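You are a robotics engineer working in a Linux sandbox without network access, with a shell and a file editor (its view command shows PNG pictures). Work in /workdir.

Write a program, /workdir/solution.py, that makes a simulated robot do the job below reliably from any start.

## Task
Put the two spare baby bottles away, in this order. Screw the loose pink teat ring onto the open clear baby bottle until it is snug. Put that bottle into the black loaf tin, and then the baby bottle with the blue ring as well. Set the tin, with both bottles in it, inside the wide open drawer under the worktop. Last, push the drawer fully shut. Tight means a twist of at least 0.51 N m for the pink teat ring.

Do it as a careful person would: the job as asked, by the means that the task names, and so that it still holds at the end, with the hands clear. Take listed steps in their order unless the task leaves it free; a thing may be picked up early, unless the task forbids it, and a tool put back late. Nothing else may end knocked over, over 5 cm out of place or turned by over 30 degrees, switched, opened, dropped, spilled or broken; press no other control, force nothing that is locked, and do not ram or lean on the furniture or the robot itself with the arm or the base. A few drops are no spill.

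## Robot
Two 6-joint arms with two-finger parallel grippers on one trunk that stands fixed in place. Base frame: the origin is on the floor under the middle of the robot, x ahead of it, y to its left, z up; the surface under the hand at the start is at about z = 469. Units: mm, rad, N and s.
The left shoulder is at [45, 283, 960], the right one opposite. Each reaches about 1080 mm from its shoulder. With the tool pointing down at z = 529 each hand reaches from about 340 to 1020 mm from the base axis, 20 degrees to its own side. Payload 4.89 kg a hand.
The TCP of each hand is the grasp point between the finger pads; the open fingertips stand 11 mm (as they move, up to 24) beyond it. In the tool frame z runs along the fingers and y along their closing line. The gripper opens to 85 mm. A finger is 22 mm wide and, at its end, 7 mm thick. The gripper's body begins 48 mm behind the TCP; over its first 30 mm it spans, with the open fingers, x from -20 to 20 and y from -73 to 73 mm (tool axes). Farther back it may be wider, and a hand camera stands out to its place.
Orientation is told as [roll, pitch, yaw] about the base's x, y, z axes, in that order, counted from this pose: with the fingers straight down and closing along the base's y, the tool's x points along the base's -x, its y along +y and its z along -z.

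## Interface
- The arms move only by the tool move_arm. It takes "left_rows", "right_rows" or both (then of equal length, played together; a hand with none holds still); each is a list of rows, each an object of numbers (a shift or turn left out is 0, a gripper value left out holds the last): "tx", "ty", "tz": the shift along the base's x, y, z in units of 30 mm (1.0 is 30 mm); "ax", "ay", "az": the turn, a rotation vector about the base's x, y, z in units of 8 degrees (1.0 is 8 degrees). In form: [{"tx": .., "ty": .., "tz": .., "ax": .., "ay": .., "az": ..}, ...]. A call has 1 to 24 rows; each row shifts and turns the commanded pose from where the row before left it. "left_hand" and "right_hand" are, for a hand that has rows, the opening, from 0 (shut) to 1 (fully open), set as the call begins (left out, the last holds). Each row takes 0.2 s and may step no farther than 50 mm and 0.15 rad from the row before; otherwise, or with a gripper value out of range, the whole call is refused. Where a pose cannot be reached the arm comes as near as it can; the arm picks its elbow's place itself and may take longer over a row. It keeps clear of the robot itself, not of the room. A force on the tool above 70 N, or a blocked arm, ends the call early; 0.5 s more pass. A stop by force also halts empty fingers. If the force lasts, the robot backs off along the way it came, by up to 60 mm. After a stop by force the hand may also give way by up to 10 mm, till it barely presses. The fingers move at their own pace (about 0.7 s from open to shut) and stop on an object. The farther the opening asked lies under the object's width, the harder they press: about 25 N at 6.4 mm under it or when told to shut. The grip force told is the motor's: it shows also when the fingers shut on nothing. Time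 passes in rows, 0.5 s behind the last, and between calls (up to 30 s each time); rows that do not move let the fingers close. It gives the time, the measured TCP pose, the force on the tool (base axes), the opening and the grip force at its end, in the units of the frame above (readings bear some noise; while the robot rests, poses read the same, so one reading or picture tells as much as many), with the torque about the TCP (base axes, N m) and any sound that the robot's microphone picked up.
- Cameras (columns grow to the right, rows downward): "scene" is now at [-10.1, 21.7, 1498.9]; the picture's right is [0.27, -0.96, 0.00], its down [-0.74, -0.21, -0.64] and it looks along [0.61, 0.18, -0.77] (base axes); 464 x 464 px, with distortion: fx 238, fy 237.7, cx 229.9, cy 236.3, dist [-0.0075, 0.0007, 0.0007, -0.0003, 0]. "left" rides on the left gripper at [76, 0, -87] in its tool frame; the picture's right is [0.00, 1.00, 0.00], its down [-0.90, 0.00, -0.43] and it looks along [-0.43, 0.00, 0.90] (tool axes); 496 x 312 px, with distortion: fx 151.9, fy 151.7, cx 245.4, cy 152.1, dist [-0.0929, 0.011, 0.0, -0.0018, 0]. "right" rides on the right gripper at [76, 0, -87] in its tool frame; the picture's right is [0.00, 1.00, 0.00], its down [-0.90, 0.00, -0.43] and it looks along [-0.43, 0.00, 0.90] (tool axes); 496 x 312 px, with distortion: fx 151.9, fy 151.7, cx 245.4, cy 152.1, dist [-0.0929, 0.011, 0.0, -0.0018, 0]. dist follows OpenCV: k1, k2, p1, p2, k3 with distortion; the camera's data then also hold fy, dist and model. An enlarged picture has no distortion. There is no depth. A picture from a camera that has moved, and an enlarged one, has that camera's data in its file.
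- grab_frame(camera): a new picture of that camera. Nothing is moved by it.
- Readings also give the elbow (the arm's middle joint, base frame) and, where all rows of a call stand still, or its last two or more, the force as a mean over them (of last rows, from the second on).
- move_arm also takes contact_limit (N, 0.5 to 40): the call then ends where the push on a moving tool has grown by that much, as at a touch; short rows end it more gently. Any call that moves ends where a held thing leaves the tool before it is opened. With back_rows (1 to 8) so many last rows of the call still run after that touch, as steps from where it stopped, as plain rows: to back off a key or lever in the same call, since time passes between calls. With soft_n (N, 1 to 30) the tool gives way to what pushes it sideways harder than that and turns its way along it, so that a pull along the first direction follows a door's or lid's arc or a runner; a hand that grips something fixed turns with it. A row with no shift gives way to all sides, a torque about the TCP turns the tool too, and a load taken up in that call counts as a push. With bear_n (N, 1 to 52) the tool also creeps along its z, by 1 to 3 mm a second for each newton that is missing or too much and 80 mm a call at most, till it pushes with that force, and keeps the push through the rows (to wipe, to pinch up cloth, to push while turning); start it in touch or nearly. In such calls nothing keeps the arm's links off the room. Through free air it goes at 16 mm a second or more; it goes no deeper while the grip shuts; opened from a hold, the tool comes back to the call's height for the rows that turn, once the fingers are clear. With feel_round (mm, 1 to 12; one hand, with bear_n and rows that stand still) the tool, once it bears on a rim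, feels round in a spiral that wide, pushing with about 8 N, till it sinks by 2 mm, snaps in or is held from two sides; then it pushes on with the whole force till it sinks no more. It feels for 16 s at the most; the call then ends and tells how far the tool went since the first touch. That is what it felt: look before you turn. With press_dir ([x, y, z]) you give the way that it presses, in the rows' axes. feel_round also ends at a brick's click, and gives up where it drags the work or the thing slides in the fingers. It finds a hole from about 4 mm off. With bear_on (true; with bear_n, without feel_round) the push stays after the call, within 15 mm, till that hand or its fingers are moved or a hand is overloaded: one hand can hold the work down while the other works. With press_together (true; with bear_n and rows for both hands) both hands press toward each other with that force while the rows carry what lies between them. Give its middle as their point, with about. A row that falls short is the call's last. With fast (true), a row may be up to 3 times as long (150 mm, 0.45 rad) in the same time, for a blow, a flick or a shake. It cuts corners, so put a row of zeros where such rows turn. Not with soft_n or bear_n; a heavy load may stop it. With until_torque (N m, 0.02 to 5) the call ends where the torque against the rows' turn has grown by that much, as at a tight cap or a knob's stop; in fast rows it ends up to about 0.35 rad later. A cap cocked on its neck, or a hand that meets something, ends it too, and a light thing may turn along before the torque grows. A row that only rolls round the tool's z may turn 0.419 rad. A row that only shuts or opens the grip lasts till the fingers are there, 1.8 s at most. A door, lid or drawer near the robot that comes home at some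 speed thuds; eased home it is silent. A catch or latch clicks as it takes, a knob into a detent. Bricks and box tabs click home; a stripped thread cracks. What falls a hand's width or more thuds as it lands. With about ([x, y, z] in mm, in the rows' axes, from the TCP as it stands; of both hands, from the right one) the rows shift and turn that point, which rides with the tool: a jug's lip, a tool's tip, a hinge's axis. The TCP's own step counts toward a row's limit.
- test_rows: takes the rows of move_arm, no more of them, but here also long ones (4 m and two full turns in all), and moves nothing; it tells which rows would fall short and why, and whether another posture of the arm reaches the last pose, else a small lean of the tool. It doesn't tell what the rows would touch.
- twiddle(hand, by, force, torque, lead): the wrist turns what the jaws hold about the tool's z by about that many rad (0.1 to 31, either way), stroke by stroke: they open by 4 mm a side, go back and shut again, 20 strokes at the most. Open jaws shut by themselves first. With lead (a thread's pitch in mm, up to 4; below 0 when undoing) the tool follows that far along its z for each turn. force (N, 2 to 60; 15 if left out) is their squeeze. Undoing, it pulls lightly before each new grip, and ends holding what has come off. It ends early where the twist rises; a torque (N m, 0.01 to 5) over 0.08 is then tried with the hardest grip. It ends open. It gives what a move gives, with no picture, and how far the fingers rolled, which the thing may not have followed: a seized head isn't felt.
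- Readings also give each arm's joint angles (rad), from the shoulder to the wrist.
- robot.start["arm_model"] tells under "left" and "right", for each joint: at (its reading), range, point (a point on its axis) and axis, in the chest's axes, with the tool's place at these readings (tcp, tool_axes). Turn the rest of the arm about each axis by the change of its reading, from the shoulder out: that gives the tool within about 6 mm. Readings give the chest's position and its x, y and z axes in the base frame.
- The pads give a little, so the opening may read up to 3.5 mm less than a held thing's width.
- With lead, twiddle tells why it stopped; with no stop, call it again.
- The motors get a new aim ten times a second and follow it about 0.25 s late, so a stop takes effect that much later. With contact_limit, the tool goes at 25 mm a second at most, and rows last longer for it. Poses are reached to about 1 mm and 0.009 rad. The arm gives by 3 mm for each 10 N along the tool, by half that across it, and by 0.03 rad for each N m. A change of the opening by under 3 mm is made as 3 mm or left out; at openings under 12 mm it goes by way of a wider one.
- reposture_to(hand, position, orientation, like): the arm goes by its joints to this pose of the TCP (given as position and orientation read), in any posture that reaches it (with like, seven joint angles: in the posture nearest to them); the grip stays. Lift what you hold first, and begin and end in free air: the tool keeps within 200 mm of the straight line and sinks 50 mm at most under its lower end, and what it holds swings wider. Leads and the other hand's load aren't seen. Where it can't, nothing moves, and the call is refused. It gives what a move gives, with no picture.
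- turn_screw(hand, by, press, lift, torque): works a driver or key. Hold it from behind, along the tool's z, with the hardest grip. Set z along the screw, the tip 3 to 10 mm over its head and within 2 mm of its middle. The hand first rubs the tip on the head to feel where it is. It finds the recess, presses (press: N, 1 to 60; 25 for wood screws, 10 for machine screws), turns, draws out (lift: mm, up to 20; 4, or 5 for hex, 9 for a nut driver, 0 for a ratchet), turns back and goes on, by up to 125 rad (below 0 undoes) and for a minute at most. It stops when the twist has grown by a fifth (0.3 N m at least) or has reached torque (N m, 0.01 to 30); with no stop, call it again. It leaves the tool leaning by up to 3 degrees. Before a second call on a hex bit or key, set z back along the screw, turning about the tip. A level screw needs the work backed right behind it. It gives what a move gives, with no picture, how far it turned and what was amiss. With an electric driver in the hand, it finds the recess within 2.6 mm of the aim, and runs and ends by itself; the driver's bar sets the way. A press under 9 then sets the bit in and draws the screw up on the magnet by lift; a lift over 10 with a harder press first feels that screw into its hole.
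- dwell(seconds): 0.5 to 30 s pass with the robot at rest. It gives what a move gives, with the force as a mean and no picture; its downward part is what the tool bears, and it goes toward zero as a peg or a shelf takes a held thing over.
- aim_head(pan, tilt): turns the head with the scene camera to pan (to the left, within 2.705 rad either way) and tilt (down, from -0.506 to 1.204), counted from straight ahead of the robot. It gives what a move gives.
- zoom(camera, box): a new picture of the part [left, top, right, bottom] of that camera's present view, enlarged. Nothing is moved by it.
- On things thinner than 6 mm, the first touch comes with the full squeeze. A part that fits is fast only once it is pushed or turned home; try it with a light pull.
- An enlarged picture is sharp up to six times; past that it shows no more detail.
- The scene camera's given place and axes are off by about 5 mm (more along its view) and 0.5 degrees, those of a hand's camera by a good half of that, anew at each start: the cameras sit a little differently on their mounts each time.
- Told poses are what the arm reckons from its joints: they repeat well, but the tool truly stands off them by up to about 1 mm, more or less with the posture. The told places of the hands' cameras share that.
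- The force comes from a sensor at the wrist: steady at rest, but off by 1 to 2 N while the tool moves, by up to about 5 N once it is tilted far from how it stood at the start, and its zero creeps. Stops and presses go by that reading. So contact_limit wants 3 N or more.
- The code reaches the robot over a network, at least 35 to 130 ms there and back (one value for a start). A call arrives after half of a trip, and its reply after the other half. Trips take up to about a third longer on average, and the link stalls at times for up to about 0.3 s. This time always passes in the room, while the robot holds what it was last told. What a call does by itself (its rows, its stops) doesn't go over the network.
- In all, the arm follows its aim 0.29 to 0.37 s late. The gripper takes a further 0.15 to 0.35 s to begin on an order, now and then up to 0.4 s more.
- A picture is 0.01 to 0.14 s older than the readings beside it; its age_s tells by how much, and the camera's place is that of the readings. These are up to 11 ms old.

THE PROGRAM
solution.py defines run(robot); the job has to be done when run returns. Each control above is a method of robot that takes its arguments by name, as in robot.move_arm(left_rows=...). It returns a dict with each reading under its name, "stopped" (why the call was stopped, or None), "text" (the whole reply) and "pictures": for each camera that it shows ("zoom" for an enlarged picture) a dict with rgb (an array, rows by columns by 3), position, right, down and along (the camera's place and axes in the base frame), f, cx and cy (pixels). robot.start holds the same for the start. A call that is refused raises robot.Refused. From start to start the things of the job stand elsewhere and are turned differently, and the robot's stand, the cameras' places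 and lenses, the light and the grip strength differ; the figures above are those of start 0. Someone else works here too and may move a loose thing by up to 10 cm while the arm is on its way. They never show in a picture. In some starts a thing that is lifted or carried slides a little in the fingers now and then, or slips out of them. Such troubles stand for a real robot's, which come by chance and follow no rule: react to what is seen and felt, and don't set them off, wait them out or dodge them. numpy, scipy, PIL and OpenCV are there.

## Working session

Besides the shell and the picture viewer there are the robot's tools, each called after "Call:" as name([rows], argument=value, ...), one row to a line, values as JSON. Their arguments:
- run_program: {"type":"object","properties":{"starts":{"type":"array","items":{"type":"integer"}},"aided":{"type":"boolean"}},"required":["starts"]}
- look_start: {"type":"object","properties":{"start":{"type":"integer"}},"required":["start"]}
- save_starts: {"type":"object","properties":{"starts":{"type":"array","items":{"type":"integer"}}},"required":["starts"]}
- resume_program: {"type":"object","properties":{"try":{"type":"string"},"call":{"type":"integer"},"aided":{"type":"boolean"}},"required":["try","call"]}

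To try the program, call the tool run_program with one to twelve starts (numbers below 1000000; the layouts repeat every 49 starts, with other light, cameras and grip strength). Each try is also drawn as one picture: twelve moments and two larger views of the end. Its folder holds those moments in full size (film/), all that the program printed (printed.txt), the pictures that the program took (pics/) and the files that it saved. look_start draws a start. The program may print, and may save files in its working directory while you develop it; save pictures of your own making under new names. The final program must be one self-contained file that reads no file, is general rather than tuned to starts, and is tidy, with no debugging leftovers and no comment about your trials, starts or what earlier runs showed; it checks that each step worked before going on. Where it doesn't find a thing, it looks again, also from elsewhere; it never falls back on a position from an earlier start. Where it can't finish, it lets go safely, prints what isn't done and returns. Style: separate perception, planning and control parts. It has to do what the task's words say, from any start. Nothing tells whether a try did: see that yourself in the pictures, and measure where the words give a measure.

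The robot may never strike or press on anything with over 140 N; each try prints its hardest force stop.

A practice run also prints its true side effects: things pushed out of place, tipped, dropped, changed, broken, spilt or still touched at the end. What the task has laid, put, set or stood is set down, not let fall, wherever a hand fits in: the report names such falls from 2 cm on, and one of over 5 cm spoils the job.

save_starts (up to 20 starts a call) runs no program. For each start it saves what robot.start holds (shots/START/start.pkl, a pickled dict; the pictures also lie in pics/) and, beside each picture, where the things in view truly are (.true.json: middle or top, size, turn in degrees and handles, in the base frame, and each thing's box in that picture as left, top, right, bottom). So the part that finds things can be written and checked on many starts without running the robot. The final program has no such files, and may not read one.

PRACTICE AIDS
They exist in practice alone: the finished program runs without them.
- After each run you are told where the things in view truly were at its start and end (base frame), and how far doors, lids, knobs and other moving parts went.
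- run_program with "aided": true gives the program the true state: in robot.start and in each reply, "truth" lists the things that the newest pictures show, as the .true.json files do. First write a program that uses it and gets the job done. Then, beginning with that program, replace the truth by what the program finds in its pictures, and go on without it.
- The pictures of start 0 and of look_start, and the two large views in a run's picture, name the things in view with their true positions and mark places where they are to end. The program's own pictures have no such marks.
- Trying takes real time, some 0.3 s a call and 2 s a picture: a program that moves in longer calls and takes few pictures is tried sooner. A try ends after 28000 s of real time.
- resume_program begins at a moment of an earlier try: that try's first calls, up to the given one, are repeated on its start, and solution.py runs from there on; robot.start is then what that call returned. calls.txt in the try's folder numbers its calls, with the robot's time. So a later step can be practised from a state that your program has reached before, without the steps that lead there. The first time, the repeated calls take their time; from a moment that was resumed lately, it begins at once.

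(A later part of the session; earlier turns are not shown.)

```bash
cd /workdir && cat src/b_kin.py src/e_ctrl.py src/f_job.py
```

```text
# ======================================================================================
# Kinematics
# ======================================================================================

FULL_OPENING = 85.0
CAMERA_IN_TOOL = np.array([76.0, 0.0, -87.0])
CAMERA_TILT = math.radians(25.5)
REAL_JOINTS = [0, 1, 3, 4, 5, 6]


def tip_length(opening):
    """How far the fingertips stand beyond the TCP."""
    return float(np.interp(opening, [25, 52, 68, 85], [24, 20.5, 17, 11]))


def gripper_spheres(opening):
    """Spheres [x, y, z, radius] in tool axes: the wrist end with the camera, and the hand."""
    half, tip = opening / 2, tip_length(opening)
    wrist = [(0, 0, -135, 40), (0, 0, -108, 38), (-38, 0, -105, 20), (82, 0, -99, 19), (54, 0, -112, 12)]
    hand = [(0, side * y, z, radius) for side in (1, -1) for y, z, radius in (
        (15, -72, 24), (57, -70, 16), (half / 2 + 37, -47, 16), (half / 2 + 16, -45, 17),
        (half + 16, tip - 38, 14), (half + 4, tip - 26, 11), (half + 3, tip - 10, 10))]
    return np.array(wrist, float), np.array(hand, float)


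class Arm:
    """One arm in its elbow-up posture, with link lengths read from the robot's own model."""

    def __init__(self, model, chest):
        point, axis = np.array(model["point"]), np.array(model["axis"])
        self.base = point[0] + chest
        self.sense = float(np.sign(axis[0][2]))
        across = self.sense * axis[1]
        self.upper_offset = (point[1] - point[0]) @ across
        self.fore_offset = (point[4] - point[0]) @ across
        self.wrist_offset = (point[5] - point[0]) @ across
        self.upper, self.fore = (length(np.cross(point[b] - point[a], across)) for a, b in ((1, 3), (3, 4)))
        self.wrist = abs((point[6] - point[5]) @ axis[5])
        self.tool = abs((np.array(model["tcp"]) - point[5]) @ axis[6])
        self.low, self.high = np.array(model["range"])[REAL_JOINTS].T
        # Keep away from the stretched elbow and the straight wrist.
        self.low[2], self.low[4], self.high[4] = 0.12, 0.3, math.pi - 0.3

    def _plane(self, swing):
        return vec(np.cos(swing), np.sin(swing), 0.0), vec(-np.sin(swing), np.cos(swing), 0.0)

    def solve(self, pose):
        """Joint angles for tool poses; NaN where a pose is out of reach."""
        x, z = pose[..., :3, 0], pose[..., :3, 2]
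        centre = origin(pose) - self.tool * z - self.base
        with np.errstate(invalid="ignore"):
            swing = np.arctan2(centre[..., 1], centre[..., 0]) - self.sense * np.arcsin(
                self.wrist_offset / length(centre[..., :2]))
            out, across = self._plane(swing)
            link = unit(np.cross(z, across))
            knuckle = centre - self.wrist * link
            far, high = dot(knuckle, out), knuckle[..., 2]
            elbow = np.arccos((far ** 2 + high ** 2 - self.upper ** 2 - self.fore ** 2) / (2 * self.upper * self.fore))
        shoulder = np.arctan2(far, high) - np.arctan2(self.fore * np.sin(elbow), self.upper + self.fore * np.cos(elbow))
        bend = shoulder + elbow - np.arctan2(-link[..., 2], dot(link, out))
        middle = (self.low[3] + self.high[3]) / 2
        side = np.arccos(np.clip(self.sense * dot(z, across), -1, 1))
        roll = self.sense * np.arctan2(dot(np.cross(x, link), z), -dot(link, x))
        return np.stack([self.sense * wrap(swing), shoulder, elbow, middle + wrap(bend - middle), side, roll], -1)

    def _chain(self, joints):
        q = [joints[..., k, None] for k in range(6)]
        out, across = self._plane(self.sense * joints[..., 0])
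        inward = self.sense * across
        elbow = self.base + self.upper * (np.sin(q[1]) * out + np.cos(q[1]) * UP)
        knuckle = elbow + self.fore * (np.sin(q[1] + q[2]) * out + np.cos(q[1] + q[2]) * UP)
        droop = q[1] + q[2] - q[3]
        link = np.cos(droop) * out - np.sin(droop) * UP
        z = np.cos(q[4]) * inward + np.sin(q[4]) * np.cross(across, link)
        x = -np.cos(q[5]) * link - self.sense * np.sin(q[5]) * np.cross(z, link)
        tcp = knuckle + self.wrist_offset * inward + self.wrist * link + self.tool * z
        return from_axes(tcp, x, z), inward, elbow, knuckle, link

    def pose(self, joints):
        return self._chain(joints)[0]

    def leeway(self, joints):
        """Distance to the nearest joint limit, a hundredth of a radian counting as a millimetre."""
        room = np.minimum(joints - self.low, self.high - joints).min(-1)
        return np.nan_to_num(100.0 * room, nan=-999.0)

    def links(self, joints):
        """The tool pose, and centres and radii of spheres that cover the arm, the wrist last."""
        pose, inward, elbow, knuckle, link = self._chain(joints)
        z = pose[..., :3, 2]
        upper, fore, wrist = (offset * inward for offset in (self.upper_offset, self.fore_offset, self.wrist_offset))
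        centre = knuckle + wrist + self.wrist * link
        rods = ((self.base + upper, elbow + upper, 7, 60), (elbow + upper / 2, elbow, 2, 62),
                (elbow + fore, knuckle + fore, 9, 46), (knuckle - 10 * inward, knuckle + wrist / 2, 2, 46),
                (knuckle + wrist - 15 * link, centre - 45 * link, 2, 46), (centre - 15 * z, centre + 70 * z, 3, 45))
        centres = [a + share * (b - a) for a, b, count, _ in rods for share in np.linspace(0, 1, count)]
        return pose, np.stack(centres, -2), np.repeat([rod[3] for rod in rods], [rod[2] for rod in rods])

    def spheres(self, joints, opening):
        """Centres and radii of spheres that cover the arm and its gripper."""
        pose, centres, radii = self.links(joints)
        gripper = np.vstack(gripper_spheres(opening))
        return np.concatenate([centres, placed(pose, gripper[:, :3])], -2), np.r_[radii, gripper[:, 3]]


# ======================================================================================
# Control
# ======================================================================================

ROW_SHIFT, ROW_TURN, MOST_ROWS = 30.0, math.radians(8.0), 24
TOOL_AT_ZERO = np.diag([-1.0, 1.0, -1.0])

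# Paces: the most that one row may shift and turn.
QUICK, LOADED, CAREFUL, FEELING, CREEP = (44.0, 0.14), (26.0, 0.08), (12.0, 0.06), (4.5, 0.04), (1.5, 0.02)
ROLLING = (5.0, 0.36)
TOUCH_N = 4.0


def row_batches(poses, pace):
    """Lists of rows, one for each call, that pass along the poses and ease in and out."""
    effort = np.maximum(length(np.diff(origin(poses), axis=0)) / pace[0], length(turn_between(poses[:-1], poses[1:])) / pace[1])
    done = np.r_[0.0, np.cumsum(effort + 1e-6)]
    calls = math.ceil(done[-1] / (MOST_ROWS - 3))
    count = math.ceil(done[-1] / calls) + 2
    share = np.minimum(np.minimum(np.arange(1, count + 1), np.arange(count, 0, -1)), 3.0)
    marks = np.minimum(np.r_[0.0, np.cumsum(np.tile(share, calls))] * done[-1] / (share.sum() * calls), done[-1])
    shifts = np.diff([np.interp(marks, done, axis) for axis in origin(poses).T]).T
    rotations = Slerp(done, Rotation.from_matrix(poses[:, :3, :3]))(marks)
    steps = np.c_[shifts / ROW_SHIFT, (rotations[1:] * rotations[:-1].inv()).as_rotvec() / ROW_TURN]
    rows = [dict(zip(("tx", "ty", "tz", "ax", "ay", "az"), step)) for step in steps.tolist()]
    return [rows[start:start + count] for start in range(0, len(rows), count)]


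class Body:
    """The robot's newest readings, and its plain moves."""

    def __init__(self, robot):
        self.robot, self.reading = robot, robot.start
        chest = np.array(robot.start["chest position"])
        self.arms = {hand: Arm(robot.start["arm_model"][hand], chest) for hand in HANDS}

    def call(self, control, **arguments):
        try:
            reply = getattr(self.robot, control)(**arguments)
        except self.robot.Refused as refusal:
            raise Setback(f"{control} was refused: {refusal}") from refusal
        if "left_position" in reply:
            self.reading = reply
        return reply

    def pose(self, hand):
        pose = frame(np.array(self.reading[f"{hand}_position"]))
        pose[:3, :3] = Rotation.from_euler("xyz", self.reading[f"{hand}_orientation"]).as_matrix() @ TOOL_AT_ZERO
        return pose

    def joints(self, hand):
        return np.array(self.reading[f"{hand}_joint angles"])[REAL_JOINTS]

    def opening(self, hand):
        return self.reading[f"{hand}_opening"]

    def spheres(self, hand):
        return np.column_stack(self.arms[hand].spheres(self.joints(hand), self.opening(hand)))

    def force(self, hand):
        return np.array(self.reading[f"{hand}_wrist_force"])

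    def play(self, hand, rows, opening=None, **options):
        if opening is not None:
            options[f"{hand}_hand"] = min(opening / FULL_OPENING, 1.0)
        return self.call("move_arm", **{f"{hand}_rows": rows}, **options)

    def stay(self, hand, rows=1, **options):
        return self.play(hand, [{"tx": 0.0}] * rows, **options)

    def follow(self, hand, poses, pace=QUICK, **options):
        """Move the tool through the poses; returns whether a touch that was asked for ended it."""
        poses = np.concatenate([self.pose(hand)[None], np.reshape(poses, (-1, 4, 4))])
        for rows in row_batches(poses, pace):
            stopped = self.play(hand, rows + [{"tx": 0.0}], **options)["stopped"]
            if stopped and "contact_limit" in options and "as much as was asked" in stopped:
                return True
            if stopped:
                raise Setback(stopped)
        if length(origin(self.pose(hand)) - origin(poses[-1])) > 15:
            raise Setback(f"the {hand} hand did not get where it was sent")
        return False

    def settle(self, hand, pose):
        """Take out what is left between the tool and a pose that it has nearly reached."""
        self.stay(hand, 2)
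        now = self.pose(hand)
        if length(origin(now) - origin(pose)) > 0.4 or length(turn_between(now, pose)) > 0.006:
            self.follow(hand, pose, CAREFUL)

    def feel(self, hand, shift, pace=CREEP, limit=TOUCH_N):
        """Shift the tool until it touches something; returns whether it did."""
        return self.follow(hand, shifted(self.pose(hand), shift), pace, contact_limit=limit)


class Handler:
    """Looks for things, takes them, carries them and sets them down, checking each step."""

    def __init__(self, body, eyes):
        self.body, self.eyes, self.scene = body, eyes, eyes.scene
        self.planner = Planner(self.scene, body)
        self.carried = {}      # for a hand that has lifted something: its name, and the tool's pose in its frame

    # ---- empty hands

    def travel(self, hand, goals, opening=None):
        """Bring an empty hand to the first of the goals that it has a way to."""
        self.withdraw(hand)
        for goal in goals:
            if (way := self.planner.free_way(hand, goal)) is not None:
                self.body.follow(hand, way, opening=opening)
                return
        raise Setback(f"the {hand} arm has no clear way")

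    def withdraw(self, hand):
        """Back out and rise above everything on the worktop."""
        if self.body.pose(hand)[2, 3] < HOVER_Z - 20:
            way = self.planner.way_up(hand)
            self.body.follow(hand, way[:2], CAREFUL)
            self.body.follow(hand, way[2:])

    def rest(self, hand):
        poses = self.planner.rest_poses(hand)
        if not any(length(origin(pose) - origin(self.body.pose(hand))) < 10 for pose in poses):
            self.travel(hand, poses, FULL_OPENING)

    def look_at(self, hand, target, distance=420.0, dip=math.radians(60.0)):
        """Bring a hand's camera to face the target; returns whether that could be done."""
        poses = self.planner.look_poses(hand, target, distance, dip)
        if poses:
            self.travel(hand, poses, FULL_OPENING)
        return bool(poses)

    # ---- taking

    def take(self, hand, name, grip, space_now, jaws=None):
        """Close in on a thing, looking again on the way since it may have been moved, and grip it."""
        body, things = self.body, self.scene.things
        wide, width = jaws or JAWS[name]
        way = space_now().approaches(grip[None])[0][0]
        self.travel(hand, way[:1], wide)
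        for stretch, pace in ((slice(1, 4), LOADED), (slice(4, 6), CAREFUL)):
            expected = things[name]
            self.eyes.inspect(name, hand)
            way = things[name] @ np.linalg.inv(expected) @ way
            if length(origin(things[name]) - origin(expected)) > 35 or space_now().along(way[None, stretch.start:])[0] < -4:
                raise Setback(f"the {name} is not where it was")
            body.follow(hand, way[stretch], pace)
        body.settle(hand, way[-1])
        body.stay(hand, opening=0.0)
        body.stay(hand, 2)
        if not self.grips(hand, width):
            raise Setback(f"the fingers closed to {body.opening(hand):.0f} mm, not on the {name}")
        if name != TIN:
            things[name] = shifted(things[name], (origin(body.pose(hand)) - origin(way[-1])) * [1, 1, 0])

    def grips(self, hand, width):
        return abs(self.body.opening(hand) - width) < 6.0

    # ---- carrying

    def bring(self, name, places):
        """Move a thing to the best of the places that places() gives; returns False if no hand can."""
        try:
            for self.planner.slack in CLUTTER_SLACKS:
                goals, costs = places()
                if len(goals) and (choice := self.planner.choose_grip(name, goals, costs)):
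                    break
            else:
                return False
            hand, grip = choice
            self.take(hand, name, grip, lambda: self.planner.taking_space(hand, name))
            self.set_down(hand, self.carry(hand, name, places))
            self.let_go(hand, name)
            return True
        finally:
            self.planner.slack = 0.0

    def move_load(self, hand, poses, pace, **options):
        """Follow poses with a thing in the hand, and keep the scene up to date."""
        name, hold = self.carried[hand]
        riders = [name] + self.planner.contents(name)
        try:
            return self.body.follow(hand, poses, pace, **options)
        finally:
            change = self.body.pose(hand) @ np.linalg.inv(self.scene.things[name] @ hold)
            for rider in riders:
                self.scene.things[rider] = change @ self.scene.things[rider]
            if not self.grips(hand, JAWS[name][1]):
                del self.carried[hand]
                for rider in riders:
                    del self.scene.things[rider]
                raise Setback(f"the {name} slipped out of the fingers")

    def carry(self, hand, name, places):
        """Carry a gripped thing to above one of the places, and return that place."""
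        self.eyes.watch(besides=[name] + self.planner.contents(name))
        for _ in range(3):
            goals, costs = places()
            plan = self.planner.carry(hand, name, self.body.pose(hand), goals, costs) if len(goals) else None
            if plan is None:
                break
            goal, way = plan
            self.carried.setdefault(hand, (name, np.linalg.inv(self.scene.things[name]) @ self.body.pose(hand)))
            self.move_load(hand, way[:1], CAREFUL)
            self.move_load(hand, way[1:], LOADED)
            if name == TIN or not self.scene.over_tin(goal):
                return goal
            expected = self.scene.things[TIN]
            self.eyes.inspect(TIN, hand)
            shift = origin(self.scene.things[TIN] @ np.linalg.inv(expected) @ goal) - origin(goal)
            if length(shift) < 20:
                self.move_load(hand, shifted(self.body.pose(hand), shift), CAREFUL)
                return shifted(goal, shift)
        raise Setback(f"there is no way to carry the {name}")

    def set_down(self, hand, goal):
        """Lower the thing in the hand until it stands."""
        name = self.carried[hand][0]

        def height():
            return self.scene.things[name][2, 3] - goal[2, 3]

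        def lower(to, pace, **options):
            return height() > to and self.move_load(hand, shifted(self.body.pose(hand), (to - height()) * UP), pace, **options)

        limit = TOUCH_N + (WEIGHT_OF_TIN if name == TIN else 0.0)
        lower(LIFT_OVER_TIN - 10 if name != TIN else 60.0, LOADED)
        if not (lower(8.0, FEELING, contact_limit=limit) or lower(-14.0, CREEP, contact_limit=limit)):
            raise Setback(f"the {name} met nothing to stand on")
        if height() > 22:
            self.move_load(hand, shifted(self.body.pose(hand), 30 * UP), CAREFUL)
            raise Setback(f"the {name} met something on its way down")
        things, left = self.scene.things, height()
        for rider in [name] + self.planner.contents(name):
            things[rider] = frame(origin(things[rider]) - left * UP, yaw_of(things[rider]))

    def let_go(self, hand, name):
        """Open the hand, draw it back and see that the thing stands where it was left."""
        self.carried.pop(hand, None)
        self.body.stay(hand, opening=JAWS[name][0])
        self.body.stay(hand, 2)
        way = self.planner.way_up(hand)
        self.body.follow(hand, way[:2], CAREFUL)
        try:
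            self.eyes.inspect(name, hand)
        finally:
            self.body.follow(hand, way[2:])

    def free_hands(self):
        """Set down whatever is carried, open both hands and draw them in."""
        for hand, (name, _) in list(self.carried.items()):
            try:
                self.set_down(hand, self.carry(hand, name, lambda: self.planner.free_spots(name, [hand])))
            except Setback:
                if hand in self.carried:
                    self.body.feel(hand, -500 * UP, FEELING, TOUCH_N + (WEIGHT_OF_TIN if name == TIN else 0.0))
            self.carried.pop(hand, None)
        for hand in sorted(HANDS, key=lambda hand: -self.body.pose(hand)[2, 3]):
            if self.body.reading[f"{hand}_finger_force"] > 5 and self.body.opening(hand) > 3:
                self.body.stay(hand, opening=self.body.opening(hand) + 24)
                self.body.stay(hand, 2)
            self.rest(hand)


# ======================================================================================
# The job
# ======================================================================================

TIGHTENING_TORQUE = 1.3 * SNUG_TORQUE
THREAD_LEAD = 3.5
MOST_SETBACKS = 4


class Job:
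    """Takes whichever step is due, judging by what is seen, until all is done."""

    def __init__(self, robot):
        self.body = Body(robot)
        self.eyes = Eyes(self.body)
        self.handler = Handler(self.body, self.eyes)
        self.scene, self.planner = self.eyes.scene, self.handler.planner
        self.ring_tight = self.drawer_shut = False

    def steps_left(self):
        scene = self.scene
        steps = (("screw the pink ring on", self.ring_tight, self.screw_ring),
                 ("put the pink bottle into the tin", scene.in_tin(PINK), lambda: self.put_in_tin(PINK)),
                 ("put the blue bottle into the tin", scene.in_tin(BLUE), lambda: self.put_in_tin(BLUE)),
                 ("set the tin in the drawer", scene.in_drawer(TIN), self.put_tin_away),
                 ("push the drawer shut", self.drawer_shut, self.push_drawer))
        return [(words, action) for words, done, action in steps if not done]

    def run(self):
        setbacks = 0
        while self.steps_left() and setbacks < MOST_SETBACKS:
            try:
                self.handler.free_hands()
                if self.scene.pushed == 0:
                    self.survey()
                self.steps_left()[0][1]()
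            except Setback as setback:
                setbacks += 1
                print(f"Setback: {setback}")
        try:
            self.handler.free_hands()
        except Setback as setback:
            print(f"The hands are not drawn in: {setback}")
        left = [words for words, _ in self.steps_left()]
        print("Not done: " + "; ".join(left) if left else "Done.")

    # ---- finding the things

    def missing(self):
        needed = [PINK] if self.ring_tight or PINK in self.scene.things else [OPEN, RING]
        return [name for name in needed + [BLUE, TIN] if name not in self.scene.things]

    def survey(self):
        self.eyes.survey(self.handler, self.missing)

    # ---- the ring

    def screw_ring(self):
        """Do what screwing needs next: make room, or hold the bottle and turn the ring on."""
        planner, handler, things = self.planner, self.handler, self.scene.things
        bottle = planner.bottle()
        options = planner.choose_screwing(with_ring=bottle == OPEN)
        if not options:
            options = planner.choose_screwing(with_ring=False)
            if not (options and handler.bring(RING, lambda: planner.free_spots(RING, [options[0].screwer]))):
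                raise Setback("there is no place to screw the ring on")
        elif length(options[0].spot - origin(things[bottle])) > 1:
            spots = frame(np.array([option.spot for option in options])), 0.5 * np.arange(len(options))
            if not (handler.bring(bottle, lambda: spots) or handler.bring(bottle, lambda: planner.free_spots(bottle, HANDS))):
                raise Setback(f"no hand can move the {bottle}")
        else:
            plan = options[0]
            handler.take(plan.holder, bottle, plan.hold, lambda: planner.holding_space(plan.holder), JAWS[OPEN])
            neck = self.pinpoint(plan.screwer, bottle)
            if bottle == OPEN:
                self.seat_ring(plan.screwer, neck)
            else:
                self.body.follow(plan.screwer, self.over_neck(plan.screwer, neck, RING_SEATED_Z), CAREFUL)
            self.tighten(plan.screwer)
            handler.let_go(plan.screwer, PINK)

    def pinpoint(self, hand, name):
        """A bottle's foot, seen from above with the wrist turned both ways so that the camera's errors cancel."""
        sweep = self.planner.sweep(hand, origin(self.scene.things[name]), NECK_LOOK_Z + (name == PINK) * 40)
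        way = self.planner.taking_space(hand, name).approaches(sweep[:1], standoff=0.0)[0][0]
        self.handler.travel(hand, way[:1], FULL_OPENING)
        sightings = []
        for poses, pace in ((way[1:4], CAREFUL), (sweep[1:], ROLLING)):
            self.body.follow(hand, poses, pace)
            self.body.settle(hand, poses[-1])
            sightings.append(self.eyes.sight(name, hand))
        self.eyes.calibrate(hand, *sightings)
        self.scene.things[name] = frame((sightings[0].foot + sightings[1].foot) / 2)
        return origin(self.scene.things[name])

    def over_neck(self, hand, neck, ring_z):
        """The upright tool pose that has the ring's foot so far above the bottle's foot."""
        return tool_frame(neck + (ring_z + RING_GRIP_Z) * UP, yaw_of(self.body.pose(hand)) + math.pi, math.pi / 2)

    def seat_ring(self, hand, neck):
        """Fetch the ring and let it down over the neck."""
        body, handler, planner = self.body, self.handler, self.planner
        grips, room = planner.ring_grips(hand)
        if room[0] < LEAST_ROOM:
            raise Setback("the ring cannot be reached beside the bottle")
        handler.take(hand, RING, grips[0], lambda: planner.taking_space(hand, RING))
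        handler.carry(hand, RING, lambda: (frame(neck + (BOTTLE_HEIGHT + LIFT) * UP)[None], np.zeros(1)))
        above = self.over_neck(hand, neck, BOTTLE_HEIGHT + 7)
        handler.move_load(hand, above, CAREFUL)
        body.settle(hand, above)
        seated_z = neck[2] + RING_SEATED_Z + RING_GRIP_Z
        if not handler.move_load(hand, shifted(above, -24 * UP), CREEP, contact_limit=TOUCH_N):
            raise Setback("the ring met no bottle")
        if body.pose(hand)[2, 3] > seated_z + 2.5:
            felt = body.stay(hand, 2, bear_n=8.0, feel_round=6.0)["stopped"] or ""
            if body.pose(hand)[2, 3] > seated_z + 2.5 and "sank" not in felt and "two sides" not in felt:
                handler.move_load(hand, shifted(body.pose(hand), 25 * UP), CAREFUL)
                raise Setback("the ring does not drop over the neck")
        del handler.carried[hand], self.scene.things[RING]
        self.scene.things[PINK] = self.scene.things.pop(OPEN)

    def tighten(self, hand):
        """Turn the seated ring until the wrist measures more twist than snug needs."""
        for _ in range(2):
            reply = self.body.call("twiddle", hand=hand, by=7.0, force=30.0, torque=TIGHTENING_TORQUE, lead=THREAD_LEAD)
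            if "rose to the torque" in reply["text"]:
                self.ring_tight = True
                return
        raise Setback("the ring did not get tight")

    # ---- the tin

    def put_in_tin(self, name):
        """Do what filling needs next: draw the tin near, or stand the bottle in it."""
        planner, handler = self.planner, self.handler
        if not planner.contents(TIN) and planner.loading_room(self.scene.things[TIN][None])[0] < 20:
            if not handler.bring(TIN, planner.tin_stations):
                raise Setback("no hand can draw the tin near")
        elif not (handler.bring(name, lambda: planner.slots(name)) or handler.bring(name, lambda: planner.free_spots(name, HANDS))):
            raise Setback(f"no hand can bring the {name} to the tin")

    def put_tin_away(self):
        if not (self.handler.bring(TIN, self.planner.drawer_places) or self.handler.bring(TIN, self.planner.tin_stations)):
            raise Setback("no hand can lift the tin")

    # ---- the drawer

    def push_drawer(self):
        """Push the drawer in as far as one stroke goes; the last stroke eases it home."""
        body, scene, inward = self.body, self.scene, self.scene.room[:3, 0]
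        if (push := self.planner.choose_push()) is None:
            raise Setback("no hand can push the drawer")
        hand, way = push.hand, self.planner.way_to_push(push.touch)
        self.handler.travel(hand, way[:1], 0.0)
        body.follow(hand, way[1:-1], LOADED)
        before, last = scene.pushed, scene.pushed + push.stroke > DRAWER_TRAVEL - 1
        try:
            body.follow(hand, shifted(push.touch, max(push.stroke - 20 * last, 0) * inward), CAREFUL)
            print("PUSH", round(body.force(hand) @ inward), end=" ")
            if last:
                t = body.feel(hand, 35 * inward, limit=20.0)
                print("HOME", t, round(before + (origin(body.pose(hand)) - origin(push.touch)) @ inward, 1))
                self.drawer_shut = t
        finally:
            scene.pushed = min(max(before, before + (origin(body.pose(hand)) - origin(push.touch)) @ inward), DRAWER_TRAVEL)
        body.follow(hand, self.planner.way_to_push(body.pose(hand))[-2::-1], LOADED)


def run(robot):
    Job(robot).run()
```

```bash
cd /workdir && sed -n 1,330p src/d_plan.py
```

```text
# ======================================================================================
# Planning
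# ======================================================================================

ENOUGH_ROOM = 35.0             # more clearance than this earns nothing
LEAST_ROOM = 4.0
CLUTTER_SLACKS = (0.0, 15.0)
TRAVEL_ROOMS = (24.0, 12.0, 6.0)
STANDOFF = 75.0                # last straight stretch to a grip
HOVER_Z = 1112.0               # from here the hand clears everything that may have been moved
HOVER_STYLES = ((55, 0, 0), (55, 14, 40), (0, 0, 25), (0, 28, 70))     # least pitch, lean, pull toward the base
LIFT = 18.0
LIFT_OVER_TIN = TIN_HEIGHT + 26.0
TIN_LEAN = math.radians(22.0)  # at this lean, pads and flange hold the tin level
HOLD_PITCH, HOLD_HEIGHT = math.radians(25.0), 57.0
RING_GRIP_Z = 23.0
NECK_LOOK_Z = WORKTOP_Z + BOTTLE_HEIGHT + 45.0
HEADINGS = np.radians(np.arange(-180.0, 180.0, 10.0))

# Opening on the way in, and the opening that the thing gives when it is gripped.
JAWS = {OPEN: (80.0, 58.0), RING: (76.0, 52.0), PINK: (76.0, 52.0), BLUE: (76.0, 52.0), TIN: (40.0, 10.0)}


def box(name, pose, u, v, z):
    """A named block, given by its spans in an upright frame."""
    spans = np.array([u, v, z], float)
    return name, pose @ frame(spans.mean(1)), (spans[:, 1] - spans[:, 0]) / 2


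def box_distance(pose, half, points):
    outside = np.abs(local(pose, points)) - half
    return length(np.maximum(outside, 0)) + np.minimum(outside.max(-1), 0)


def furniture(room, pushed):
    """The kitchen and the robot's stand as blocks, with the drawer pushed in by so much."""
    wide, drawer, base = (-3000, 3000), room @ frame(vec(pushed, 0, 0)), np.eye(4)
    return [
        box("worktop", room, (WORKTOP_EDGE_U, WALL_U), wide, (870, WORKTOP_Z - 8)),
        box("cupboards", room, (FRONTS_U, WALL_U), wide, (0, 880)),
        box("wall", room, (WALL_U, 1500), wide, (0, 2500)),
        box("wall cupboards", room, (WALL_CUPBOARD_U, WALL_U), wide, (WALL_CUPBOARD_Z, 2500)),
        box("upper handles", room, (UPPER_HANDLE_U - 7, FRONTS_U), wide, (UPPER_HANDLE_Z - 8, UPPER_HANDLE_Z + 8)),
        box("left handles", room, (UPPER_HANDLE_U - 7, FRONTS_U), (PANEL_HALF + 50, 3000), (0, 860)),
        box("right handles", room, (UPPER_HANDLE_U - 7, FRONTS_U), (-3000, -PANEL_HALF - 50), (0, 860)),
        box("panel", drawer, (PANEL_OUT_U, PANEL_IN_U), (-PANEL_HALF, PANEL_HALF), (420, DRAWER_TOP_Z)),
        box("handle", drawer, (HANDLE_U - 7, PANEL_OUT_U), (-HANDLE_HALF, HANDLE_HALF), (HANDLE_Z - 8, HANDLE_Z + 8)),
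        box("drawer floor", drawer, (PANEL_IN_U, DRAWER_BACK_U), (-DRAWER_HALF, DRAWER_HALF), (420, DRAWER_FLOOR_Z - 8)),
        box("left side", drawer, (PANEL_IN_U, DRAWER_BACK_U), (DRAWER_HALF - 5, DRAWER_HALF + 20), (420, DRAWER_TOP_Z)),
        box("right side", drawer, (PANEL_IN_U, DRAWER_BACK_U), (-DRAWER_HALF - 20, 5 - DRAWER_HALF), (420, DRAWER_TOP_Z)),
        box("stand", base, (-125, 165), (-555, 555), (760, 800)),
        box("column", base, (-60, 100), (-80, 80), (0, 800)),
        box("neck", base, (-125, -45), (-40, 40), (800, 1450)),
        box("head", base, (-150, 40), (-90, 90), (1420, 1620)),
    ]


class Space:
    """Measures the room that one arm, its gripper and its load have among the obstacles."""

    def __init__(self, arm, opening, boxes, balls, clutter, slack, load=None, touching=()):
        self.arm, self.boxes, self.balls, self.touching = arm, boxes, balls, touching
        self.clutter, self.slack = clutter, slack
        wrist, hand = gripper_spheres(opening)
        near = hand if load is None else np.vstack([hand, load])
        self.carried = np.vstack([wrist, near])
        self.may_touch = len(near)

    def at_joints(self, joints):
        room = self.arm.leeway(joints)
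        reached = room > 0
        if reached.any():
            room[reached] = np.minimum(room[reached], self._gaps(joints[reached]))
        return room

    def at_poses(self, poses):
        return self.at_joints(self.arm.solve(poses))

    def along(self, ways):
        """The least room on each of a batch of ways (N, S, 4, 4), up to what is enough."""
        joints = self.arm.solve(ways)
        room = self.arm.leeway(joints).min(-1)
        room[np.nan_to_num(np.abs(np.diff(joints, axis=-2))).max((-1, -2), initial=0) > 2.0] = -999.0
        usable = room > 0
        if usable.any():
            room[usable] = self.at_joints(joints[usable]).min(-1)
        return np.minimum(room, ENOUGH_ROOM)

    def approaches(self, grips, standoff=STANDOFF):
        """For each grip the way in that has most room, and that room."""
        ways = way_in(grips, standoff, self.arm.base, HOVER_STYLES[0])
        room = self.along(ways)
        at_grip = np.minimum(self.at_poses(grips), ENOUGH_ROOM)
        for style in HOVER_STYLES[1:]:
            tight = np.flatnonzero((room < at_grip - 3) & (at_grip > -50))
            if len(tight) == 0:
                break
            others = way_in(grips[tight], standoff, self.arm.base, style)
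            gain = self.along(others) - room[tight]
            ways[tight[gain > 3]] = others[gain > 3]
            room[tight[gain > 3]] += gain[gain > 3]
        return ways, room

    def _gaps(self, joints):
        pose, links, link_radii = self.arm.links(joints)
        carried = placed(pose, self.carried[:, :3])
        centres, radii = np.concatenate([links, carried], 1), np.r_[link_radii, self.carried[:, 3]]
        gaps = [(self.clutter.distance(centres) - radii).min(1) + self.slack]
        for name, block, half in self.boxes:
            part = self._part(name)
            gaps.append((box_distance(block, half, centres[:, part]) - radii[part]).min(1))
        for name, balls in self.balls:
            part = self._part(name)
            gaps.append(ball_gaps(centres[:, part], radii[part], balls[:, :3], balls[:, 3]))
        gaps.append(ball_gaps(carried, self.carried[:, 3], links[:, :17], link_radii[:17]))
        return np.min(gaps, 0)

    def _part(self, name):
        return slice(-self.may_touch if name in self.touching else None)


def ball_gaps(centres, radii, others, other_radii):
    """The least gap between spheres (N, K) and other spheres (M) or (N, M)."""
    squares = (dot(centres, centres)[..., None] + dot(others, others)[..., None, :]
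               - 2 * centres @ np.swapaxes(others, -1, -2))
    return (np.sqrt(np.maximum(squares, 0)) - radii[:, None] - other_radii).min((1, 2))


def best_first(bounds, evaluate, wanted=6, chunk=150, budget=9000):
    """Indices of the best candidates; evaluate(indices) is dear and never exceeds the bounds."""
    order = np.argsort(-bounds, kind="stable")
    order = order[np.isfinite(bounds[order])][:budget]
    values = np.empty(0)
    for start in range(0, len(order), chunk):
        if len(values) >= wanted and np.sort(values)[-wanted] >= bounds[order[start]]:
            break
        values = np.r_[values, evaluate(order[start:start + chunk])]
    return [order[k] for k in np.argsort(-values, kind="stable")[:wanted] if np.isfinite(values[k])]


def acceptable(room, least=LEAST_ROOM):
    return np.where(room >= least, room, -np.inf)


def connect(start, end, room_at, draw_vias, scale):
    """Closely spaced states from start to end, by the shortest clear way with up to two corners.

    The clearance asked for eases off near ends that have less. Returns None if there is no way.
    """
    at_ends = room_at(np.array([start, end])) - 2.0

    def states_of(corners):
        pieces = [np.linspace(a, b, 2 + int(length((b - a) * scale) / 20))[1:] for a, b in zip(corners, corners[1:])]
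        return np.vstack([start[None]] + pieces)

    def is_clear(states, wanted):
        needed = np.minimum.reduce([np.full(len(states), wanted)] + [
            room + 0.1 * length((states - state) * scale) for room, state in zip(at_ends, (start, end))])
        return bool((room_at(states) >= needed).all())

    for wanted in TRAVEL_ROOMS:
        if is_clear(direct := states_of([start, end]), wanted):
            return direct
        vias = draw_vias(700)
        vias = vias[room_at(vias) >= wanted]
        ways = [[start, via, end] for via in vias] + [[start, a, b, end] for a, b in zip(vias, np.roll(vias, 1, 0))]
        ways.sort(key=lambda corners: length(np.diff(corners, axis=0) * scale).sum())
        for corners in ways[:400]:
            if is_clear(states := states_of(corners), wanted):
                return states
    return None


def pitched(poses, heading, angle):
    """The poses turned about their own level axes so that what points along heading dips by the angle."""
    result = poses.copy()
    result[:, :3, :3] = Rotation.from_rotvec(np.cross(UP, heading) * angle[:, None]).as_matrix() @ poses[:, :3, :3]
    return result


def way_in(grips, standoff, base, style):
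    """Poses (N, 6, 4, 4) down to each grip from a hover, where the hand stops to look."""
    least_pitch, lean, pull = math.radians(style[0]), math.radians(style[1]), style[2]
    pitch = np.arcsin(np.clip(-grips[:, 2, 2], -1, 1))
    standoff = np.clip((HOVER_Z - 20 - grips[:, 2, 3]) / np.maximum(np.sin(pitch), 0.1), 0, standoff)
    near = backed(grips, standoff)
    ahead, outward = unit(grips[:, :3, 2] * [1, 1, 0]), unit((origin(grips) - base) * [1, 1, 0])
    steeper = np.maximum(least_pitch - pitch, 0)
    hover = pitched(pitched(near, ahead, steeper), outward, -np.clip(pitch - math.radians(40.0), 0, lean))
    rise = np.maximum(HOVER_Z - near[:, 2, 3], 0)[:, None] * UP - 170 * steeper[:, None] * ahead - pull * outward
    way = np.stack([shifted(hover, rise), shifted(hover, rise * 0.6), shifted(near, rise * 0.15), near,
                    backed(grips, standoff / 2), grips], 1)
    low = grips[:, 2, 3] < DRAWER_TOP_Z
    way[low, :3] = shifted(near[low, None], np.array([1.0, 0.45, 0.2])[:, None] * (rise[low] * UP)[:, None])
    return way


def round_grips(foot, styles):
    """Grips from all sides on an upright round thing; a style is (pitch, height, inset, penalty)."""
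    style, heading, side = combinations(np.arange(len(styles)), HEADINGS, (1, -1))
    pitch, height, inset, penalty = np.array(styles, float)[style].T
    keep = (side > 0) | (pitch < 89)
    grips = backed(tool_frame(foot + height[:, None] * UP, heading, np.radians(pitch), side), inset)
    return grips[keep], penalty[keep]


def wall_grips(loaded):
    """Grips on the tin's wall in the tin's frame; a loaded tin is taken by a long side's middle."""
    quarter, along, lean, side = combinations(
        (1, 3) if loaded else range(4), (0,) if loaded else (0, -0.55, 0.55),
        (0,) if loaded else np.radians((0, -20, 20, -38, 38, -50, 50)), (1, -1))
    outward = vec(np.cos(quarter * math.pi / 2), np.sin(quarter * math.pi / 2), 0.0)
    lengthwise = np.cross(UP, outward)
    reach, half_wall = (np.where(quarter % 2, a, b) for a, b in (TIN_HALF[::-1], TIN_HALF))
    inward = -outward * math.sin(TIN_LEAN) - UP * math.cos(TIN_LEAN)
    cos, sin = np.cos(lean)[:, None], np.sin(lean)[:, None]
    z, x = cos * inward + sin * lengthwise, (cos * lengthwise - sin * inward) * side[:, None]
    flange = outward * (reach - TIN_FLANGE / 2)[:, None] + lengthwise * (along * half_wall)[:, None] + (TIN_HEIGHT - 1) * UP
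    penalty = 6 * np.abs(lean) + 8 * np.abs(along) + 3 * (quarter % 2 == 0)
    return backed(from_axes(flange, x, z), -8.0), penalty


def grips_on(name, pose, loaded=False):
    """All the ways to take a thing: tool poses, and how much less each is liked."""
    if name == TIN:
        grips, penalty = wall_grips(loaded)
        return pose @ grips, penalty
    band = RING_TIGHT_Z + BAND_HEIGHT / 2
    styles = {
        OPEN: [(35, 64, 5, 0), (45, 72, 5, 1), (25, 57, 4, 2), (55, 77, 6, 3)],
        RING: [(90, RING_GRIP_Z, 0, 0), (70, 15, 11, 4), (55, 15, 12, 8)],
    }.get(name, [(90, band + 1, 9, 0), (75, band + 1, 9, 1), (60, band + 2, 8, 2), (45, band + 2, 7, 4), (30, band + 1, 6, 7)])
    return round_grips(origin(pose), styles)


@dataclass
class Screwing:
    """Who holds the bottle where and how, and who turns the ring."""
    holder: str
    screwer: str
    spot: np.ndarray
    hold: np.ndarray
    heading: float


@dataclass
class Push:
    """One straight push on the drawer's front, from the touch on."""
    hand: str
    touch: np.ndarray
    stroke: float


class Planner:
    """Chooses grips, places and ways from the scene and from how the arms stand."""

    def __init__(self, scene, body):
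        self.scene, self.body, self.arms = scene, body, body.arms
        self.random = np.random.default_rng(0)
        self.slack = 0.0       # how much of the clutter map's generous outline may be used up

    # ---- obstacles

    def space(self, hand, opening, load=None, touching=(), things=None, other=None, travelling=False, pushed=None):
        """The obstacles for one hand; things and other stand in for how all stands now."""
        scene, other_hand = self.scene, HANDS[hand == "left"]
        boxes = furniture(scene.room, scene.pushed if pushed is None else pushed)
        boxes.append(box("other base", frame(self.arms[other_hand].base), (-65, 65), (-65, 65), (-170, 70)))
        if travelling:
            boxes.append(box("things", scene.room, (WORKTOP_EDGE_U, WALL_U), (-3000, 3000), (WORKTOP_Z, HOVER_Z - 55)))
        if other is None:
            other = self.body.spheres(other_hand)
        balls = [("other arm", other)]
        for name, pose in (scene.things if things is None else things).items():
            if name == TIN:
                boxes.append((TIN, pose @ frame(UP * TIN_HEIGHT / 2), np.r_[TIN_HALF, TIN_HEIGHT / 2]))
            else:
                balls.append((name, moved_spheres(pose, thing_spheres(name))))
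        return Space(self.arms[hand], opening, boxes, balls, scene.clutter, self.slack, load, touching)

    def without(self, *names):
        return {name: pose for name, pose in self.scene.things.items() if name not in names}

    def room_for(self, name, poses, ignored=()):
        """The room that a thing would have all round it at places on the worktop."""
        own = thing_spheres(name)
        centres = placed(poses, own[:, :3])
        gaps = [(self.scene.clutter.distance(centres) - own[:, 3]).min(1),
                (local(self.scene.room, centres)[..., 0] - own[:, 3]).min(1) - WORKTOP_EDGE_U + 25]
        for other, pose in self.without(name, *ignored).items():
            balls = moved_spheres(pose, thing_spheres(other))
            gaps.append(ball_gaps(centres, own[:, 3], balls[:, :3], balls[:, 3]))
        return np.min(gaps, 0)

    def worktop_points(self, depths, step):
        u, v = combinations(WORKTOP_EDGE_U + np.asarray(depths), np.arange(-1200.0, 1200.0, step))
        points = placed(self.scene.room, vec(u, v, WORKTOP_Z))
        return points[np.min([length(points - arm.base) for arm in self.arms.values()], 0) < 1050]

    # ---- ways

    def free_way(self, hand, goal, load=None):
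        """Tool poses that bring a hand to the goal, above everything on the worktop."""
        arm = self.arms[hand]
        space = self.space(hand, FULL_OPENING, load=load, travelling=True)
        start, end = self.body.joints(hand), arm.solve(goal)

        def draw_vias(count):
            spread = self.random.uniform(0.1, 0.7, (count, 1)) * [0.8, 0.8, 1.0, 1.0, 0.5, 0.3]
            return start + self.random.uniform(0, 1, (count, 1)) * (end - start) + self.random.normal(size=(count, 6)) * spread

        joints = None if arm.leeway(end) <= 0 else connect(
            start, end, space.at_joints, draw_vias, np.array([800, 800, 550, 260, 240, 100.0]))
        return None if joints is None else arm.pose(joints)

    def carrying_way(self, space, hold, start, goal, turn, lift):
        """Tool poses that lift a thing and carry it, upright, to above its goal."""
        yaw = yaw_of(start)
        first, last = np.r_[origin(start) + lift[0] * UP, yaw], np.r_[origin(goal) + lift[1] * UP, yaw + turn]

        def poses_of(states):
            return frame(states[:, :3], states[:, 3]) @ hold

        def draw_vias(count):
            vias = first + self.random.uniform(0, 1, (count, 1)) * (last - first)
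            vias += self.random.normal(size=(count, 4)) * self.random.uniform(0, 1, (count, 1)) * [160, 160, 0, 0.4]
            vias[:, 2] = max(first[2], last[2]) + self.random.choice([0, 0, 0, 40, 90, 150, 190], count)
            return vias

        states = connect(first, last, lambda states: space.at_poses(poses_of(states)), draw_vias, np.array([1, 1, 1.5, 200.0]))
```

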